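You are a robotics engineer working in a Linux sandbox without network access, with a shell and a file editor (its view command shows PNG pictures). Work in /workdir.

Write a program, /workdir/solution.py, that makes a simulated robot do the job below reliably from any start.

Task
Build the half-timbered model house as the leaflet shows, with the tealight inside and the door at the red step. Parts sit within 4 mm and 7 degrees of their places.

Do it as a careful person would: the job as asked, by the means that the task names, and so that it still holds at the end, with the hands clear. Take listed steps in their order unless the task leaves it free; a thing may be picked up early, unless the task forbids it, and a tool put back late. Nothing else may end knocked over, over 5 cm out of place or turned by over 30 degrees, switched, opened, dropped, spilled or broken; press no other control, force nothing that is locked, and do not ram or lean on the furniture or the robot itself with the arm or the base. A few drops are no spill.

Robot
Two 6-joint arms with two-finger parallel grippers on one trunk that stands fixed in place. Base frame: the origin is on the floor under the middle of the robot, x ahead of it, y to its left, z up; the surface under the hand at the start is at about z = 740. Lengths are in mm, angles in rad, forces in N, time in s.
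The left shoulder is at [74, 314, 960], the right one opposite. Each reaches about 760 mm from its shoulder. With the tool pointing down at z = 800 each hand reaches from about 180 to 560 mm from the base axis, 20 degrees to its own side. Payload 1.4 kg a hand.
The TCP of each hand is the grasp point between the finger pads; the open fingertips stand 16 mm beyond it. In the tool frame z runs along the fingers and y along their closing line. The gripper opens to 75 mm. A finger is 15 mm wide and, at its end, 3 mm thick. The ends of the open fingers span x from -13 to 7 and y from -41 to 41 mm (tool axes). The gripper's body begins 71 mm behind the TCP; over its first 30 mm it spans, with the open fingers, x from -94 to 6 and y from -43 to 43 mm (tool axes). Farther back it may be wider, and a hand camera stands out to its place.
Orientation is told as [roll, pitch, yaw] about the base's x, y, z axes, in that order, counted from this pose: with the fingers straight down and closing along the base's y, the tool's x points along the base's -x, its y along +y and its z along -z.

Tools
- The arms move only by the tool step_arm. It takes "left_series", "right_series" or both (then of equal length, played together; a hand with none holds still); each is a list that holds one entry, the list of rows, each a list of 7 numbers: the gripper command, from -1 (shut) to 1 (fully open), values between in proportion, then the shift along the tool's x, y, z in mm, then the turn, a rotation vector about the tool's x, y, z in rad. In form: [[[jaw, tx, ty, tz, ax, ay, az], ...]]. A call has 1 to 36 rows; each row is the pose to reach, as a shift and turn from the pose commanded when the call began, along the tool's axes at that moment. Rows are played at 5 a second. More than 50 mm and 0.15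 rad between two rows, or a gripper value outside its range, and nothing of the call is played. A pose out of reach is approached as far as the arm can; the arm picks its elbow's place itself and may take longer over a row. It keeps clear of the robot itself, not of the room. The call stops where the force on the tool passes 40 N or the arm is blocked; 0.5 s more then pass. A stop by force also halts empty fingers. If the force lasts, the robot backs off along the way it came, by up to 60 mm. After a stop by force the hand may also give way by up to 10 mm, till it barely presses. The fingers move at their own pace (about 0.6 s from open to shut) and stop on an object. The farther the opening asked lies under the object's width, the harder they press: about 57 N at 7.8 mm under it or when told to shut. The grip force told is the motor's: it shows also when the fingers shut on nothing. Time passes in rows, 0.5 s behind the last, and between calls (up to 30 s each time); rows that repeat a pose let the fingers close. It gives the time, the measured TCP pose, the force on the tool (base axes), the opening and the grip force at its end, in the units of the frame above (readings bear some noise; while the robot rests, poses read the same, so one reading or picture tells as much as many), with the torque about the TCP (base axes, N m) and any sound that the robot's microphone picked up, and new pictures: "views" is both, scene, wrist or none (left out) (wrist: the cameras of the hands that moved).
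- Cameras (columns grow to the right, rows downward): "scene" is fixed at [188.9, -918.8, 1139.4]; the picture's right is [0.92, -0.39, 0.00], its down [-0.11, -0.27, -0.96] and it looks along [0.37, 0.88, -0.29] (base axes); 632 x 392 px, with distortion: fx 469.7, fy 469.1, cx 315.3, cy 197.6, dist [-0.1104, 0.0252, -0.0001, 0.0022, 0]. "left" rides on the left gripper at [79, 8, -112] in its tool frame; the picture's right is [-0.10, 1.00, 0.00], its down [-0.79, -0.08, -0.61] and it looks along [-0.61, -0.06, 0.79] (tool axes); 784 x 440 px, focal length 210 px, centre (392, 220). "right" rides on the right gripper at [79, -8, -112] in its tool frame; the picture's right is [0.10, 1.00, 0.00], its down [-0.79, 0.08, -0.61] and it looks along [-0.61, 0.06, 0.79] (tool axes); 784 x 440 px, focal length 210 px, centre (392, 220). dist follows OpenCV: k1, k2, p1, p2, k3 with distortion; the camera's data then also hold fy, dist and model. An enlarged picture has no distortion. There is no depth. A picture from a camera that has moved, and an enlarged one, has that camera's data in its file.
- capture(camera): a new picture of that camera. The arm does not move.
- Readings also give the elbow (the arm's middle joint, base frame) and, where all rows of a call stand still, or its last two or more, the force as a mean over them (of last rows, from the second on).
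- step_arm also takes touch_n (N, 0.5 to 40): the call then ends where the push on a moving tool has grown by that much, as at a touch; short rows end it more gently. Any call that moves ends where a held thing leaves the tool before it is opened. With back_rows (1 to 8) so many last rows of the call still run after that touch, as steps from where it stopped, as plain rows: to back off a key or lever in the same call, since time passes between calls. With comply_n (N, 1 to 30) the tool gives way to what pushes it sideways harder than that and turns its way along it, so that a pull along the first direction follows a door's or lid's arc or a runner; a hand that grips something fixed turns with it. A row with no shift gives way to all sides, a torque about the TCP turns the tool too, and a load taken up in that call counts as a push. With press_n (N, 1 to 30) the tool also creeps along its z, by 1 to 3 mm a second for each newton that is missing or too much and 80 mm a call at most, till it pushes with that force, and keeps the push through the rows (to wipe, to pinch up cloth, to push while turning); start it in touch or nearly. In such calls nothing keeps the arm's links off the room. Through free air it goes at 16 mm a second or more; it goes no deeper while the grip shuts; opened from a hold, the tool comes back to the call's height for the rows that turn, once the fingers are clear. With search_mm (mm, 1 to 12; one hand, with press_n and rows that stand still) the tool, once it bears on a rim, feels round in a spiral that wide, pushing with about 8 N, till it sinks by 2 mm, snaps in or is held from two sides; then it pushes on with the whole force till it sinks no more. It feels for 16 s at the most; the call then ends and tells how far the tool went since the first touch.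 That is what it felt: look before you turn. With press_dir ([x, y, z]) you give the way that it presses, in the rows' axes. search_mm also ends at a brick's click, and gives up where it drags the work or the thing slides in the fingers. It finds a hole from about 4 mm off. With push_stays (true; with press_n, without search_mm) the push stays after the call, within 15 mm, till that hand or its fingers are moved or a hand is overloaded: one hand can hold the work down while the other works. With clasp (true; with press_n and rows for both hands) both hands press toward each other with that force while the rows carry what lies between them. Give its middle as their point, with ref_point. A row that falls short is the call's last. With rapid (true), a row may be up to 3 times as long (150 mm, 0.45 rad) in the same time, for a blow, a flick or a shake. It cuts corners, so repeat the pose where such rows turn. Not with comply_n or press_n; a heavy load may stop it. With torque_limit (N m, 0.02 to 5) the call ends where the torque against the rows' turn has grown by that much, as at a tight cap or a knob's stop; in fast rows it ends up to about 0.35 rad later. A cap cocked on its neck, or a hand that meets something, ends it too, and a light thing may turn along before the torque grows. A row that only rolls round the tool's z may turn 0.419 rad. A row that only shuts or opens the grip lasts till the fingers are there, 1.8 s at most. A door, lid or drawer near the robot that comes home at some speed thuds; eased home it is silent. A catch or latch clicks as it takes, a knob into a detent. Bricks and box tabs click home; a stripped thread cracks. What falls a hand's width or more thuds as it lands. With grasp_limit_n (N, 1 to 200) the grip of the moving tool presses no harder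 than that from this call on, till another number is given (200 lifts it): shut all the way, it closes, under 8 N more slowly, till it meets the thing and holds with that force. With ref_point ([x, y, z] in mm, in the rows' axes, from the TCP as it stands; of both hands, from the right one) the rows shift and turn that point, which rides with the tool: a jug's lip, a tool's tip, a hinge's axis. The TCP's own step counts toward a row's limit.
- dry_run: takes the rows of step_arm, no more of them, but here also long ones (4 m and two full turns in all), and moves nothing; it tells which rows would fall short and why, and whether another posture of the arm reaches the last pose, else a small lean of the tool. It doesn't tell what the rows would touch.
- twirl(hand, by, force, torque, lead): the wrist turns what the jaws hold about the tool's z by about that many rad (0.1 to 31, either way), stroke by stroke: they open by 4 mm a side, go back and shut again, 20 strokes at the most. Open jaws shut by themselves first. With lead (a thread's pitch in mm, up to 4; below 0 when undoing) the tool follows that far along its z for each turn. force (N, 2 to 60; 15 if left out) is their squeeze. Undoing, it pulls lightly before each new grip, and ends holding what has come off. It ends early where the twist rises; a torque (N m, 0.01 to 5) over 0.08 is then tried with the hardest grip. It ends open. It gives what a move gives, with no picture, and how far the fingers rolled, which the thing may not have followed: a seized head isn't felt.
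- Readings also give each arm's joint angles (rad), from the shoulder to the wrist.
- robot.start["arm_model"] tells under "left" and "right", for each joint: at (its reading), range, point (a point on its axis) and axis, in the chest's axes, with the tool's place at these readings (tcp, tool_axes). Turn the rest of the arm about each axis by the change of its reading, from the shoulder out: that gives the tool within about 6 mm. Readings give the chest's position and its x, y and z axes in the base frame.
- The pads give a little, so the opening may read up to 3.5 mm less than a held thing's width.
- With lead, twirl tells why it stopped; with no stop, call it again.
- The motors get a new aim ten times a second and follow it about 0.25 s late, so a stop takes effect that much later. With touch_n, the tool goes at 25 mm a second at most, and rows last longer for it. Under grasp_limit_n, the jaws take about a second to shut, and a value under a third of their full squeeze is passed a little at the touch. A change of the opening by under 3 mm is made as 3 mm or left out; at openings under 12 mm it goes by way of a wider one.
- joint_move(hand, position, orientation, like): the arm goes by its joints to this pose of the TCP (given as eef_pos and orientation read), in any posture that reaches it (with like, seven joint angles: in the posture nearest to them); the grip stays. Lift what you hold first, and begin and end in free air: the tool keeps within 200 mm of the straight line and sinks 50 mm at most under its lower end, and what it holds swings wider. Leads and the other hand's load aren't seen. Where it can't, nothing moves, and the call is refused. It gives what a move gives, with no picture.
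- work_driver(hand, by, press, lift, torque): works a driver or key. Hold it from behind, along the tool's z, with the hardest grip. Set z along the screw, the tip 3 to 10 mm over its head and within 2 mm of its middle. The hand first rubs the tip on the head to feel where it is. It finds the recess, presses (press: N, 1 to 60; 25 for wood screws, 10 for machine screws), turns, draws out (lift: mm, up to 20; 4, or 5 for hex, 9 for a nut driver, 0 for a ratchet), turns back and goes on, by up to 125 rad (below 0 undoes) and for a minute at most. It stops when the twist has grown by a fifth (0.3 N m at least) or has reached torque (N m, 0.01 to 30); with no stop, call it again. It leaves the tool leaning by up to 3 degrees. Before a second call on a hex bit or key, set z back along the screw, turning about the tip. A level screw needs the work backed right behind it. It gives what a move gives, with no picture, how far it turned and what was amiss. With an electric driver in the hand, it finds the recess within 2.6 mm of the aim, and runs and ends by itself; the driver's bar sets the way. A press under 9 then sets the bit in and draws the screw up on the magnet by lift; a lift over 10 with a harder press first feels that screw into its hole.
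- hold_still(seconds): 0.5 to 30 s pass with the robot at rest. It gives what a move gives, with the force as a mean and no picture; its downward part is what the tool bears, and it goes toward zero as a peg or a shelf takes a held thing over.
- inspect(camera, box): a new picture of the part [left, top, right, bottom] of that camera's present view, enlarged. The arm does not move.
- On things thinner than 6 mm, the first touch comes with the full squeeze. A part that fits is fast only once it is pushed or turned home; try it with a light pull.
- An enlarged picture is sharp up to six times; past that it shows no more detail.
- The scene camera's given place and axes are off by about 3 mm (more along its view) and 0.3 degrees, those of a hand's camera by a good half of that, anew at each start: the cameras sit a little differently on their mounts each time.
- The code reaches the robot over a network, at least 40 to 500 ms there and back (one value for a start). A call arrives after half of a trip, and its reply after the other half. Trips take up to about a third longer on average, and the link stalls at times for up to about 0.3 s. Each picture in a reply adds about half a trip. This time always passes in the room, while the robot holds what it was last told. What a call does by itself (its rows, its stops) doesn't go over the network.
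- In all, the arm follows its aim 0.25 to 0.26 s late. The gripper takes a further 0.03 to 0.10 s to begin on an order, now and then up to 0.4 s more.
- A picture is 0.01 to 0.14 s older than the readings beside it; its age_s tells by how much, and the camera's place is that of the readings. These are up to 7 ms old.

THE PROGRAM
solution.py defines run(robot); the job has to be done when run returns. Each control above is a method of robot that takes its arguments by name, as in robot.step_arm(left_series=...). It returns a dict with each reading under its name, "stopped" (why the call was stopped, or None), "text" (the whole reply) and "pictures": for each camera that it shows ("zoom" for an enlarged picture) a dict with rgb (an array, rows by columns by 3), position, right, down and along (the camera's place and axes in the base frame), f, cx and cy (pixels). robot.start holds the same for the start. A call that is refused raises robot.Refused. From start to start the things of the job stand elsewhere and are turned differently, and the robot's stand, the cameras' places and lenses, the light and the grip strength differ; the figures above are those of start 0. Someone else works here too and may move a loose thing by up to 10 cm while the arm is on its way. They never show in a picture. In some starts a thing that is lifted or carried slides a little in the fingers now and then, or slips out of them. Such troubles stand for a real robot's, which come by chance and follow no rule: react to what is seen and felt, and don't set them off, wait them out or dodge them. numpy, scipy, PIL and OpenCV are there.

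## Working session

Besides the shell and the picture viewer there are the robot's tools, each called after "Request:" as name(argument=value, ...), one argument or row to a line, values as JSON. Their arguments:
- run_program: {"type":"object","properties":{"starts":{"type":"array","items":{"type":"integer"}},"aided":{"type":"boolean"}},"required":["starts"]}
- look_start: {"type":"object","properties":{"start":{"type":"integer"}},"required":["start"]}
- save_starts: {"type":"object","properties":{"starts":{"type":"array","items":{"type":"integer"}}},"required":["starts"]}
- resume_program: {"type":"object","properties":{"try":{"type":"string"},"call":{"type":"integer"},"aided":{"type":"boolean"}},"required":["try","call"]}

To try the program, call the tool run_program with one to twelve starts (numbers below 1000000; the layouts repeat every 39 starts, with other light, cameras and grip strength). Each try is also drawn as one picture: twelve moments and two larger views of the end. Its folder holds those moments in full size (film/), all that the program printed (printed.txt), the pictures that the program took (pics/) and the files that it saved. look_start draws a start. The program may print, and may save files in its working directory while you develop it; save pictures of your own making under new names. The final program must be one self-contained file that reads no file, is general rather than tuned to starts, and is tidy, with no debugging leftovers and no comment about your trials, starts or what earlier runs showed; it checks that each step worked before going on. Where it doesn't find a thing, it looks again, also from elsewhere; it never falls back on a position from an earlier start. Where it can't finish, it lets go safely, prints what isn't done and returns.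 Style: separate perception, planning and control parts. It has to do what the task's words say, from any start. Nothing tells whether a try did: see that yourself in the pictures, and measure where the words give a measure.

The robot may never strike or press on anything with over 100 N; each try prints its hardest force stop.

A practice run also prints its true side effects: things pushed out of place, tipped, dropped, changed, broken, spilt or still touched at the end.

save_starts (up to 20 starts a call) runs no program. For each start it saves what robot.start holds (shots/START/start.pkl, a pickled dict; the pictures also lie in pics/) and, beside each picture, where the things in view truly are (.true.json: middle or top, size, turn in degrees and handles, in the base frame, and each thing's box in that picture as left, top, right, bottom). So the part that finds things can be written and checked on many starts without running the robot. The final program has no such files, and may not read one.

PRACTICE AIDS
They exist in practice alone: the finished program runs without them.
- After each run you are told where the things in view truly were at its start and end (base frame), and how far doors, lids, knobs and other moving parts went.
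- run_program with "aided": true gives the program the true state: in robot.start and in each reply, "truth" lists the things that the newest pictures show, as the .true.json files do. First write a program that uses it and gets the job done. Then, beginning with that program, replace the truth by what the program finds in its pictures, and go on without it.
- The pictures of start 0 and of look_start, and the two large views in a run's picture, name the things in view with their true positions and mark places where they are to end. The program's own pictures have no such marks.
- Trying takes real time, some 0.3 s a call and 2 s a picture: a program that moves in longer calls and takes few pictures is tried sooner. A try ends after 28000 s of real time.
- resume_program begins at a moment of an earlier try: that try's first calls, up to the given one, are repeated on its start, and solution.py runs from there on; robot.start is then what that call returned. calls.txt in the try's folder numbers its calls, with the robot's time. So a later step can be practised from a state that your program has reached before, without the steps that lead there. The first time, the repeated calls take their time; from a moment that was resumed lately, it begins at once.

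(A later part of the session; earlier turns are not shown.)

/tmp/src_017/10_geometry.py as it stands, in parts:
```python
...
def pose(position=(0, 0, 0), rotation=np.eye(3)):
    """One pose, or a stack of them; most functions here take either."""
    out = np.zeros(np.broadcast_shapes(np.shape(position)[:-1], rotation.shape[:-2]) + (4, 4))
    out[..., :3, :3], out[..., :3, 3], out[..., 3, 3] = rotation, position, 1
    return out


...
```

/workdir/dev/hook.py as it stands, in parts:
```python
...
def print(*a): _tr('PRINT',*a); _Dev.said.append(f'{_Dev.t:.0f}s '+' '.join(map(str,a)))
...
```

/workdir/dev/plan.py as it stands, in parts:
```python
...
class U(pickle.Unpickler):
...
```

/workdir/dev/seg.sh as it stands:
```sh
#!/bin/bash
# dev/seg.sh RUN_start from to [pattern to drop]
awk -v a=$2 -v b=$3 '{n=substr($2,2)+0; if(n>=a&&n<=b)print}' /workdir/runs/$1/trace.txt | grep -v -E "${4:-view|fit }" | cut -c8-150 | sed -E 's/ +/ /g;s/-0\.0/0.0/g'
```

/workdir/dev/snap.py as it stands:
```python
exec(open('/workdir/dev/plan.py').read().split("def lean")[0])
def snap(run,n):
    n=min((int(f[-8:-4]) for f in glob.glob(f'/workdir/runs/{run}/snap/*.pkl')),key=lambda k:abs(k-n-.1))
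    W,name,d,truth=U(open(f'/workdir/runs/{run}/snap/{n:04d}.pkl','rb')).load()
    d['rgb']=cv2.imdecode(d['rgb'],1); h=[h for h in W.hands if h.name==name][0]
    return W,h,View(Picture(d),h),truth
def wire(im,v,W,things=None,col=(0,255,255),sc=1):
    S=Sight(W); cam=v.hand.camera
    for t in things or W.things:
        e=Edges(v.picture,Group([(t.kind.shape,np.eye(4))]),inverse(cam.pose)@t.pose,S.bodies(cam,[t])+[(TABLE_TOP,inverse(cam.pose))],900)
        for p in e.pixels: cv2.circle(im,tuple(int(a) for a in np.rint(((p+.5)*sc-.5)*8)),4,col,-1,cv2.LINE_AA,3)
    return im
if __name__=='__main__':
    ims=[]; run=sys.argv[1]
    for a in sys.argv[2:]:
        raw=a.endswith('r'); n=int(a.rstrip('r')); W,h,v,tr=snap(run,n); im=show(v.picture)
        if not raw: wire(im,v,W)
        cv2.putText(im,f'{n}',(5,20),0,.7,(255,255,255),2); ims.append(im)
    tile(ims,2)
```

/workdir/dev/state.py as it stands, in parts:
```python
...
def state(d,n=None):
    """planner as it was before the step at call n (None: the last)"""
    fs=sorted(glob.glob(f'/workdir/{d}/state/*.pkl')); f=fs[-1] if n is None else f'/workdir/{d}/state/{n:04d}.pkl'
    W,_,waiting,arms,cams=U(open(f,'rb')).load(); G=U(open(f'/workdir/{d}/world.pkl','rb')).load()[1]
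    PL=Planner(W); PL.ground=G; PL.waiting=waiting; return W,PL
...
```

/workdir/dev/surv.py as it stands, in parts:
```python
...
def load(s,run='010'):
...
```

View /workdir/v/m.png

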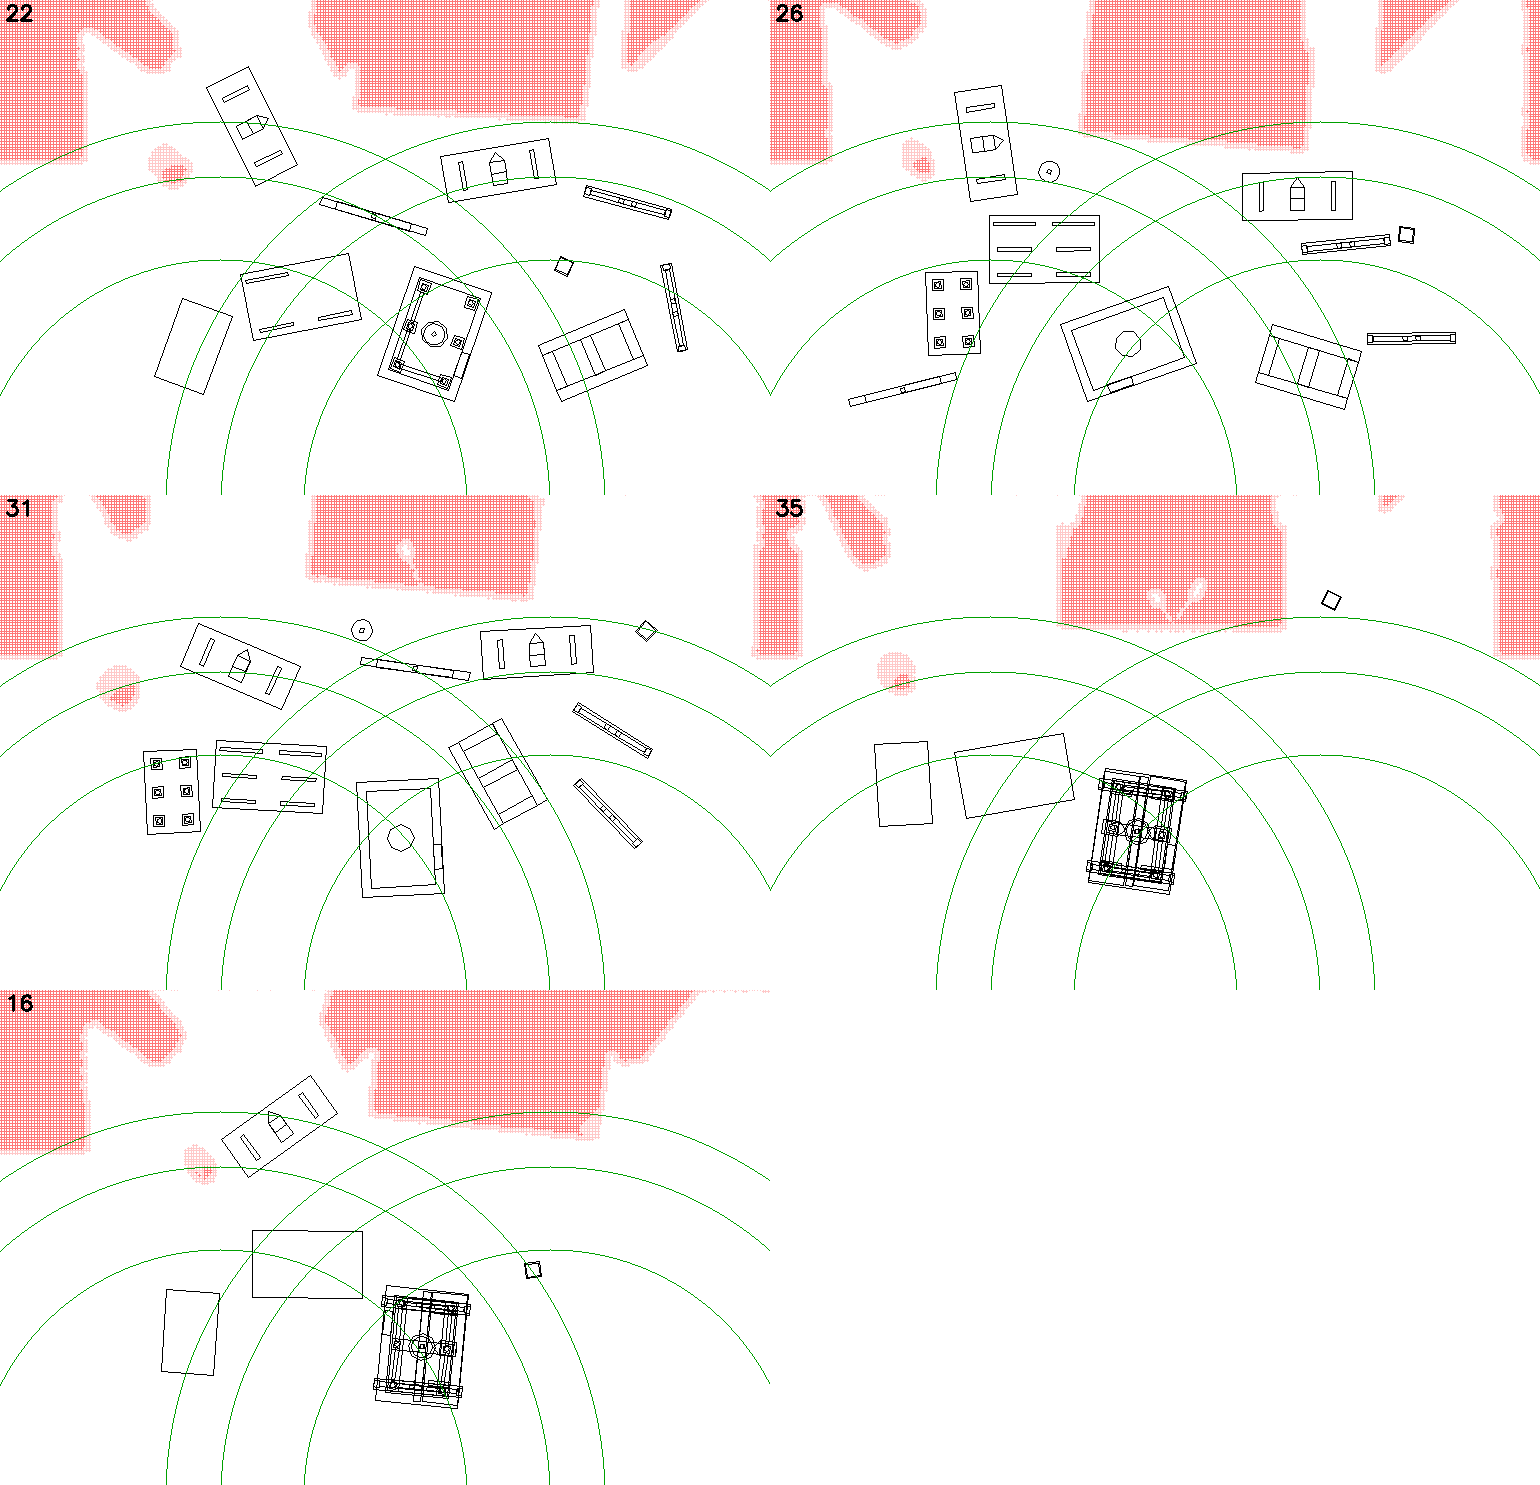

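```bash
cd /workdir && cat > /tmp/far.py <<'E'
exec(open('/workdir/dev/state.py').read())
import collections
R=collections.defaultdict(list)
r_of=lambda p:min(np.hypot(p[0]-60,p[1]-s*300) for s in(-1,1))
for n in range(39):
    W,G=U(open(f'/workdir/cache/w{n}.pkl','rb')).load()[:2]
    for t in W.things:
        if t.support is None: R[t.kind.name].append((int(r_of(t.pose[:3,3])),n))
for k,v in R.items(): v.sort(reverse=True); print(k,'median',v[len(v)//2][0],v[:9])
for s in (16,17,18,19,22,26,28,31,35,36,37,38):
    W0=U(open(f'/workdir/cache/w{s}.pkl','rb')).load()[0]
    tr=open(f'/workdir/runs/017_start{s}/trace.txt').read().split('\n')
    print(s,[l[7:13].strip()+l.split('SEARCH')[1][:30]+' ->'+next((m.split('FOUND')[1].split('(')[1][:16] for m in tr[i:] if 'FOUND' in m),'') for i,l in enumerate(tr) if 'SEARCH' in l][:3])
E
python3 /tmp/far.py; grep -E "SURVEY" runs/017_start{31,35}/trace.txt | cut -c20-400; dev/seg.sh 017_start35 724 741 "view" | cut -c1-100;  dev/seg.sh 017_start31 60 66 "view" | cut -c1-100
```

```text
plinth median 453 [(553, 32), (526, 26), (521, 28), (520, 33), (501, 23), (496, 15), (496, 14), (493, 20), (491, 31)]
panel rack median 425 [(508, 20), (485, 26), (474, 32), (472, 7), (470, 25), (469, 4), (458, 16), (451, 24), (449, 14)]
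post rack median 389 [(469, 2), (451, 37), (447, 9), (440, 27), (434, 32), (425, 35), (413, 25), (412, 8), (409, 18)]
timber frame median 358 [(445, 11), (427, 2), (423, 31), (421, 4), (410, 0), (407, 33), (403, 30), (403, 9), (394, 34)]
roof half median 578 [(723, 18), (722, 10), (709, 24), (698, 22), (697, 33), (695, 16), (683, 37), (683, 30), (675, 32)]
gable median 462 [(701, 3), (698, 17), (698, 9), (693, 1), (690, 16), (688, 32), (683, 6), (683, 2), (668, 0)]
ridge beam median 592 [(688, 25), (687, 11), (673, 9), (668, 17), (660, 2), (655, 38), (655, 20), (653, 16), (652, 31)]
chimney median 537 [(714, 19), (704, 35), (697, 31), (694, 37), (684, 24), (680, 34), (678, 36), (668, 15), (666, 3)]
tealight median 606 [(747, 32), (722, 31), (690, 6), (686, 22), (672, 25), (663, 7), (653, 8), (650, 1), (649, 33)]
16 ['c662 S roof half (669,165,745 y-114) ->726,155,745 y-92', 'c729 S roof half (673,156,745 y-59) ->717,171,745 y-31', 'c746 S roof half (663,154,745 y-54) ->715,170,745 y-32']
17 []
18 ['c585 S roof half (760,462,745 y13) ->723,503,745 y12)', 'c634 S roof half (665,407,745 y53) ->693,457,745 y55)']
19 []
22 []
26 []
28 ['c458 S timber frame (434,-247,740 y- ->437,-328,740 y-5']
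31 []
35 ['c118 S corner post (467,380,906 y-10 ->431,419,751 y-17', 'c218 S corner post (414,423,751 y174 ->424,418,751 y-88', 'c738 S chimney (784,-330,740 y179) ->788,-321,740 y63']
36 []
37 ['c589 S roof half (656,382,745 y-42) ->725,382,745 y-20', 'c606 S roof half (674,355,745 y-44) ->721,380,745 y-21']
38 ['c764 S ridge beam (370,-76,746 y56) ->352,-125,746 y-1', 'c775 S ridge beam (352,-125,746 y-12 ->351,-148,746 y56', 'c779 S ridge beam (351,-148,746 y56) ->360,-141,746 y-1']
ace.txt:  28.0 c17  SURVEY plinth(462,-16,740 y0) panel (467,210,740 y-93) post r(440,386,740 y3) timber(473,-206,740 y-151) roof h(694,-277,745 y-86) roof h(668,262,745 y-113) gable(552,-415,740 y148) gable(401,-407,740 y-46) ridge (664,-56,746 y82) chimne(734,-477,740 y137) tealig(732,39,740 y-7)
ace.txt:  29.1 c19  SURVEY plinth(431,28,740 y-18) panel (472,257,740 y-80) post r(455,460,740 y3) timber(377,-182,740 y-18) roof h(616,-209,745 y-87) roof h(728,306,745 y-174) gable(588,-486,740 y-10) gable(364,-452,740 y105) ridge (637,22,746 y-116) chimne(764,-316,740 y129) tealig(653,197,740 y-93)
c724 fit chimney q0.68 n314 [-0.5 2.1 -0.5][-0.2 0.1 0.0] 
c724 fit chimney q0.68 n314 [-0.5 2.1 -0.5][-0.2 0.1 0.0] wide
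c725 glide miss [0.8 0.1 5.9] w 0.0
c726 fit chimney q0.72 n350 [-2.2 0.7 -0.1][-0.5 0.3 0.1] 
c726 fit chimney q0.73 n360 [-2.2 0.6 -0.2][-0.5 0.2 0.1] wide
c728 settle miss [0.1 -0.6 1.1] [-0.3 -0.6 0.1] sag [0.3 0.1 0.4]
c729 push [0.0 0.0 -0.7] miss [-2.7 0.4 -2.1] [-0 0 0] F [-1.1, 0.3, 0.1]
c730 push [0.1 -0.1 -0.7] miss [-3.7 2.9 -1.6] [-0 0 0] F [1.3, 0.5, -0.4]
c731 push [0.3 -0.4 -0.7] miss [-0.6 1.2 2.2] [-0 -0 -0] F [-1.4, 1.3, 0.8]
c732 push [0.4 -0.4 -0.7] miss [-4.3 0.6 -2.4] [-0 0 -0] F [0.9, 0.8, -0.2]
c733 push [0.7 -0.5 -0.7] miss [-0.2 -0.7 3.4] [-0 -1 -0] F [4.3, 1.2, -0.9]
c734 push [0.7 -0.4 -0.7] miss [0.5 -0.2 4.9] [-0 -1 -0] F [2.9, 2.1, -0.3]
c735 push [0.8 -0.3 -0.7] miss [-0.8 -0.2 1.7] [-0 -0 0] F [-3.0, 0.7, 1.2]
c737 glide miss [0.8 0.5 0.0] w 0.0
c738 fit chimney q0.29 n352 [-1.2 -6.1 0.2][0.2 -0.2 6.0] 
c738 fit chimney q0.35 n310 [-3.9 -8.0 -0.8][-0.1 -0.3 1.7] wide
c738 SEARCH chimney (784,-330,740 y179)
c740 fit chimney q0.47 n119 [5.8 0.0 0.8][0.1 0.1 -11.7] wide
c740 fit chimney q0.72 n103 [7.4 -1.0 -0.8][0.1 0.0 29.8] wide
c740 fit chimney q0.65 n95 [4.0 2.1 -6.7][0.3 -0.2 0.1] 
c740 FOUND chimney (788,-321,740 y63) up [0.0 0.0 1.0]
c740 SHOVED (788,-321,740 y63) off [2 9] -118
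c740 PRINT Setback: there is no way to build the chimney in.
c740 PRINT Setback: there is no way to build the chimney in.
c740 PRINT Setback: there is no way to build the chimney in.
c740 PRINT Setback: there is no way to build the chimney in.
c740 PRINT Setback: there is no way to build the chimney in.
c740 PRINT Setback: there is no way to build the chimney in.
c740 PRINT Setback: there is no way to build the chimney in.
c740 PRINT Setback: there is no way to build the chimney in.
c740 PRINT Setback: there is no way to build the chimney in.
c741 travel right 3 [368 -280 986] w 74.9
c741 PRINT Not built in: chimney.
c741 END
c60 push [6.1 -2.8 -1.5] miss [-8.4 -1.3 8.1] [-0 1 -0] F [-8.3, 4.3, 0.6]
c61 push [6.7 -2.9 -1.5] miss [-7.4 -3.6 10.1] [-1 1 0] F [-6.5, 0.3, 4.2]
c62 push [7.2 -2.9 -1.5] miss [-8.8 -5.8 10.2] [-1 1 0] F [-9.8, 3.6, 3.1]
c64 glide miss [-0.7 1.5 -2.1] w 0.0
c65 fit plinth q0.76 n915 [-10.9 -2.4 0.7][-0.2 0.3 -2.0] 
c65 fit plinth q0.76 n915 [-10.9 -2.4 0.7][-0.2 0.3 -2.0] wide
c65 SHOVED (356,-29,740 y3) off [-14 -0] -4
c65 PRINT Setback: there is no way to build the tealight in.
c65 PRINT Setback: there is no way to build the tealight in.
c65 PRINT Setback: there is no way to build the tealight in.
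c65 PRINT Setback: there is no way to build the tealight in.
c65 PRINT Setback: there is no way to build the tealight in.
c65 PRINT Setback: there is no way to build the tealight in.
c65 PRINT Setback: there is no way to build the tealight in.
c65 PRINT Setback: there is no way to build the tealight in.
c65 PRINT Setback: there is no way to build the tealight in.
c65 PRINT Setback: there is no way to build the tealight in.
c66 travel left 2 [428 313 986] w 74.6
c66 PRINT Not built in: tealight, corner post, corner post, corner post, corner post, wall post, wal
c66 END
```

```bash
cd /workdir && ls && wc -l src/*.py
```

```text
__pycache__
build.sh
cache
dev
mock
mont.py
pics
runs
shots
solution.py
src
start0
v
    16 src/00_head.py
   268 src/10_geometry.py
   230 src/20_parts.py
    99 src/25_arm.py
   203 src/30_vision.py
   148 src/35_search.py
   213 src/40_world.py
   151 src/45_sight.py
    65 src/47_ground.py
   162 src/50_room.py
   348 src/55_plan.py
   155 src/56_shove.py
   101 src/57_site.py
   169 src/60_control.py
    49 src/65_crew.py
   151 src/68_lookout.py
   183 src/70_skills.py
   110 src/80_job.py
  2821 total
```

```bash
cd /workdir && cat src/70_skills.py src/80_job.py
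```

```text
# ======================================================================
# Control: shoving a thing, taking a part, and setting it into its place
# ======================================================================

GENTLE_GRIP, FULL_GRIP = 15, 200
DABS = 12


class Insertion:
    """Lowers a held part into its seat, dabbing until it finds the way in."""

    def __init__(self, crew, hand, thing, goal):
        self.world, self.arm, self.thing, self.goal = crew.world, crew.arms[hand], thing, goal
        self.way_in = np.r_[ENTRY_SHIFTS.get(thing.kind, (0, 0)), 0.0] if goal.final else np.zeros(3)
        self.aside, self.trim = self.way_in, np.zeros(3)  # in x, y and yaw: where it aims, and what the arm needs on top
        self.rng = np.random.default_rng(0)

    @property
    def offset(self):
        return inverse(self.world.seat_pose(self.thing.kind, self.goal)) @ self.thing.pose

    @property
    def height(self):
        return self.offset[2, 3]

    @property
    def foot(self):
        return apply(self.thing.place, (0, 0, self.thing.kind.hull.low[2]))

    def tool_at(self, height):
        x, y, yaw = self.aside + self.trim
        return self.world.seat_pose(self.thing.kind, self.goal) @ flat_pose(x, y, height, yaw) @ inverse(self.thing.place)

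    def hover(self, height, **options):
        self.arm.settle(self.tool_at(height), self.foot, **options)

    def lower(self, heights, force=0.0):
        forces = np.outer(np.linspace(0, force, len(heights)), -self.goal.pose[:3, 2])
        self.arm.press([self.tool_at(height) for height in heights], forces, self.foot)
        self.world.loosen(self.thing, between_pads(self.thing, 0.3, 0.4 * DEG))
        for touched in self.world.carriers(self.thing.kind):
            self.world.loosen(touched, spread(0.15, 0.15, 0, 0.15 * DEG, 0.15 * DEG, 0.1 * DEG))
        if self.goal.support is not None:
            self.world.loosen(self.goal.support, sliding(self.goal.support, 0.2, 0.1 * DEG))

    def dab(self, attempt):
        """Comes down lightly on the rim, a little elsewhere each time; tells whether the part went past it."""
        rim = self.goal.depth
        if attempt:
            miss = np.r_[self.offset[:2, 3], yaw_of(self.offset)] - self.aside
            self.trim = np.clip(self.trim - 0.4 * miss, (-2.5, -2.5, -0.03), (2.5, 2.5, 0.03))
            self.aside = self.way_in + self.rng.uniform(-1, 1, 3) * (1, 1, 0.008) * min(0.3 * (attempt - 1), 2.2)
        top, bottom = max(rim, min(self.height, rim + 2)) + 4, max(rim - 5, -1.5)
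        self.lower(np.r_[top, top, top, np.linspace(top, bottom, 9)[1:], bottom, bottom])
        return self.height < max(rim - 2.6, 1.8)

    def sink(self):
        """Follows the guides down; tells whether the part is near enough home to be let go."""
        stride, force = 6.0, 0.0
        while self.height > 1.5 and force < 4:
            before = self.height
            self.lower(np.linspace(before, max(before - stride, -1.5), 7)[1:], force)
            if self.height < before - min(0.3 * stride, 0.5 * before):
                stride = 16.0
            else:
                stride, force = 6.0, force + 1.5
        if self.height > min(0.35 * self.goal.depth + 0.5, 7):
            return False
        self.aside = self.aside - 1.2 * self.way_in
        self.lower(np.linspace(self.height, -1.5, 6), 1.5)
        return True


class Builder:
    def __init__(self, crew, lookout):
        self.crew, self.lookout, self.world, self.arms = crew, lookout, crew.world, crew.arms

    def check_place(self, hand, thing, must_show):
        before = thing.pose
        there = self.lookout.locate(hand, thing)
        if there is False or must_show and not there:
            raise Missing(base_of(thing))
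        distance, angle = offset_between(thing.kind, thing.pose, before)
        if distance > 14 or angle > 10 * DEG:
            raise Trouble(f"the {base_of(thing).kind.name} stands elsewhere now")

    def reach_for(self, hand, thing, station, approach):
        """Brings the tool to a pose that is given in a thing's frame."""
        arm, way = self.arms[hand], approach.corners[-1]
        self.crew.step_aside(self.crew.other(hand))
        self.crew.go_to(hand, joints_for(shifted(thing.pose @ station, way), hand.side), approach.opening)
        self.check_place(hand, thing, True)
        above = shifted(thing.pose @ station, way)
        with self.crew.way_out(hand, above):
            arm.glide(above, shifted(thing.pose @ station, unit(way) * 6))
            self.check_place(hand, thing, False)
            arm.settle(thing.pose @ station, within=2.0, tries=2)

    def shove(self, shove):
        """Pushes a thing over the table with the shut fingers, and looks where it has got to."""
        hand, thing, arm = shove.hand, shove.thing, self.arms[shove.hand]
        self.reach_for(hand, thing, shifted(shove.tools[0], 5 * UP), shove.approach)
        first = thing.pose
        tools = first @ shove.tools
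        with contextlib.suppress(Trouble):
            arm.push(tools, shove.tip, *((2.0, 3.0) if shove.on_top else (0.6 * thing.kind.weight, min(0.5 + thing.kind.weight, 1.5))))
        arm.relax()
        start, end, tip = (apply(tool, shove.tip) for tool in (tools[0], tools[-1], hand.pose))
        share = np.clip((tip - start) @ (end - start) / ((end - start) @ (end - start)), 0, 1.3)
        self.world.reset(thing, None, first @ blend(np.eye(4), shove.path[-1], share), sliding(thing, 4, 4 * DEG) + FLAT)
        apart = shifted(hand.pose, 3 * UP + SHOVE_GAP * unit((tools[-2] - tools[-1])[:3, 3]) * (not shove.on_top))
        arm.glide(apart, shifted(apart, shove.retreat.corners[-1]))
        if not self.lookout.locate(hand, thing, (12, 14 * DEG)):
            self.lookout.search(thing)
        if gap(thing.pose, first)[0] < 0.2 * gap(shove.path[-1], np.eye(4))[0]:
            thing.futile.add((hand, shove.contact))

    def take(self, thing, taking):
        """Grips a part and lifts it into free air."""
        hand, arm = taking.hand, self.arms[taking.hand]
        self.reach_for(hand, thing, taking.station, taking.approach)
        arm.set_jaw(0, grasp_limit_n=GENTLE_GRIP if thing.kind is TEALIGHT else FULL_GRIP)
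        if not max(taking.width - 5.5, 1.0) < hand.opening < taking.width + 3:
            arm.set_jaw(taking.approach.opening)
            arm.glide(shifted(hand.pose, taking.approach.corners[-1]))
            self.world.loosen(base_of(thing), sliding(base_of(thing), 4, 4 * DEG))
            raise Trouble(f"the fingers missed the {thing.kind.name}")
        if thing.support is not None:
            self.world.loosen(thing.support, sliding(thing.support, 1.0, 0.5 * DEG))
        self.world.hand_over(thing, hand)
        self.centre_in_hand(thing, taking)
        self.gripped = hand.opening
        arm.glide(*(shifted(hand.pose, corner) for corner in taking.lift.corners))
        self.check_grip(hand)

    def centre_in_hand(self, thing, taking):
        """The closing fingers have centred the part and set it square between them."""
        slack = gap(taking.grip, taking.station)[1] > 1e-3
        if slack:
            thing.place = inverse(taking.grip) @ taking.station @ thing.place
        self.world.loosen(thing, between_pads(thing, 2.5 if slack else 0.7, (4 if slack else 1) * DEG, 5, 5 * DEG))
        information = np.linalg.inv(between_pads(thing, 300, 3, 0.3, 0.5 * DEG))
        self.world.absorb(thing, taking.hand, inverse(taking.grip), information)

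    def check_grip(self, hand):
        if hand.opening < max(self.gripped - 5.0, 1.0):
            raise Dropped(f"the {self.crew.held(hand).kind.name} has left the fingers")

    def set_down(self, thing, setting):
        """Carries a held part to its goal and lets it go there."""
        hand, goal, arm = setting.hand, setting.goal, self.arms[setting.hand]
        self.crew.step_aside(self.crew.other(hand))
        self.crew.go_to(hand, joints_for(shifted(goal.pose @ inverse(thing.place), setting.entry.corners[-1]), hand.side))
        self.check_grip(hand)
        self.lookout.sight_work(hand, thing, goal, False)
        with self.crew.way_out(hand, *(shifted(goal.pose @ inverse(thing.place), corner) for corner in setting.entry.corners)):
            self.insert(hand, thing, goal, setting.entry)
        arm.relax()
        arm.set_jaw(setting.retreat.opening)
        self.world.hand_over(thing, goal.support)
        arm.glide(shifted(hand.pose, setting.retreat.corners[-1]))
        if goal.support is None:
            place = flat_pose(*thing.pose[:2, 3], goal.pose[2, 3], yaw_of(thing.pose))
            self.world.reset(thing, None, place, sliding(thing, 2, 2 * DEG) + FLAT)
        else:
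            self.lookout.confirm(hand, thing, goal)
            thing.seat = goal if goal.final else None

    def insert(self, hand, thing, goal, entry):
        insertion = Insertion(self.crew, hand, thing, goal)
        if goal.depth > 50:
            self.arms[hand].settle(shifted(insertion.tool_at(0), entry.corners[-1]), insertion.foot, 1.5)
        insertion.hover(goal.depth + 2 * ENTRY_GAP, tries=1)
        if goal.support is None:
            return insertion.lower(np.linspace(4, -1.5, 7), 1.0)
        for attempt in range(DABS):
            self.lookout.sight_work(hand, thing, goal, True)
            self.check_grip(hand)
            if insertion.dab(attempt) and insertion.sink():
                return
            if insertion.height < goal.depth - 6:
                self.arms[hand].glide(insertion.tool_at(goal.depth + ENTRY_GAP))
        raise Trouble(f"the {thing.kind.name} doesn't go into its place")
# ======================================================================
# The job: the leaflet's steps in their order, and what to do when one goes wrong
# ======================================================================

MOST_SITE_STEPS = 16
PATIENCE = 10  # so many steps in a row may pass without a part being built in


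class Job:
    def __init__(self, robot):
        self.crew = Crew(robot)
        self.world, self.planner = self.crew.world, self.crew.planner
        self.lookout = Lookout(self.crew)
        self.builder = Builder(self.crew, self.lookout)
        self.plinth = self.world.things[0]
        self.goals = [(kind, Goal(self.plinth, place, kind.depth, True)) for step in LEAFLET for kind, place in step]

    def open_goals(self):
        filled = [(thing.kind, thing.seat.place) for thing in self.world.things if thing.built]
        return [(kind, goal) for kind, goal in self.goals
                if not any(other is kind and gap(place, goal.place)[0] < 1 for other, place in filled)]

    def attempt(self, step, *arguments):
        """Does a step; after trouble, finds out where things are."""
        try:
            try:
                return step(*arguments)
            except Dropped as trouble:
                print(f"Setback: {trouble}.")
                self.find_dropped()
            except Missing as trouble:
                print(f"Setback: {trouble}.")
                self.lookout.search(trouble.thing)
        except Trouble as trouble:
            print(f"Setback: {trouble}.")
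        return None

    def find_dropped(self):
        for hand in self.world.hands:
            if thing := self.crew.held(hand):
                self.world.hand_over(thing, None)
                self.lookout.search(thing)

    def carry_out(self, move):
        if isinstance(move, Shove):
            self.builder.shove(move)
        else:
            self.builder.take(move.thing, move.taking)
            self.builder.set_down(move.thing, move.setting)

    def bring_plinth_near(self):
        for _ in range(MOST_SITE_STEPS):
            if not self.plinth.known or any(map(self.crew.held, self.world.hands)):
                break
            move, site = plan_site(self.planner, self.plinth)
            self.crew.choose_waiting(site)
            if move is None:
                break
            self.attempt(self.carry_out, move)

    def put_away(self, hand, goals):
        """Sets down a part that is still in a hand: at one of the goals, or else on a rest."""
        thing = self.crew.held(hand)
        setting = self.planner.setting_for(hand, thing, [each for goal in goals for each in goal.variants(thing.kind)])
        setting = setting or self.planner.setting_for(hand, thing, self.planner.rests_for(thing, self.planner.standing()))
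        if setting is None:
            raise Trouble(f"there is no way to set the {thing.kind.name} down")
        self.builder.set_down(thing, setting)

    def advance(self, kind, goals, idle):
        """Does the next move toward having a part of this kind built in."""
        for hand in self.world.hands:
            if self.crew.held(hand):
                return self.put_away(hand, goals if self.crew.held(hand).kind is kind and idle % 3 != 2 else [])
        things = [thing for thing in self.world.things if thing.kind is kind and not thing.built]
        for thing in [self.plinth] + things:
            if not thing.known:
                raise Missing(base_of(thing))
        transfer = self.planner.next_transfer(things, goals)
        if transfer is None or transfer.taking.cost > 5:
            fetches = (plan_fetch(self.planner, thing) for thing in (things if transfer is None else [transfer.thing]))
            transfer = next(filter(None, fetches), transfer)
        if transfer is None:
            raise Trouble(f"there is no way to build the {kind.name} in")
        self.carry_out(transfer)

    def build(self):
        idle, least = 0, len(self.goals)
        while (left := self.open_goals()) and idle < PATIENCE:
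            kind = left[0][0]
            self.attempt(self.advance, kind, [goal for each, goal in left if each is kind], idle)
            idle, least = (0, len(self.open_goals())) if len(self.open_goals()) < least else (idle + 1, least)

    def finish(self):
        for hand in self.world.hands:
            if self.crew.held(hand):
                self.attempt(self.put_away, hand, [])
        for hand in self.world.hands:
            self.attempt(self.crew.step_aside, hand)
        left = self.open_goals()
        print("Not built in: " + ", ".join(kind.name for kind, _ in left) + "." if left else "The house is built.")


def run(robot):
    cv2.setNumThreads(1)
    job = Job(robot)
    job.lookout.survey()
    job.bring_plinth_near()
    job.build()
    job.finish()
```

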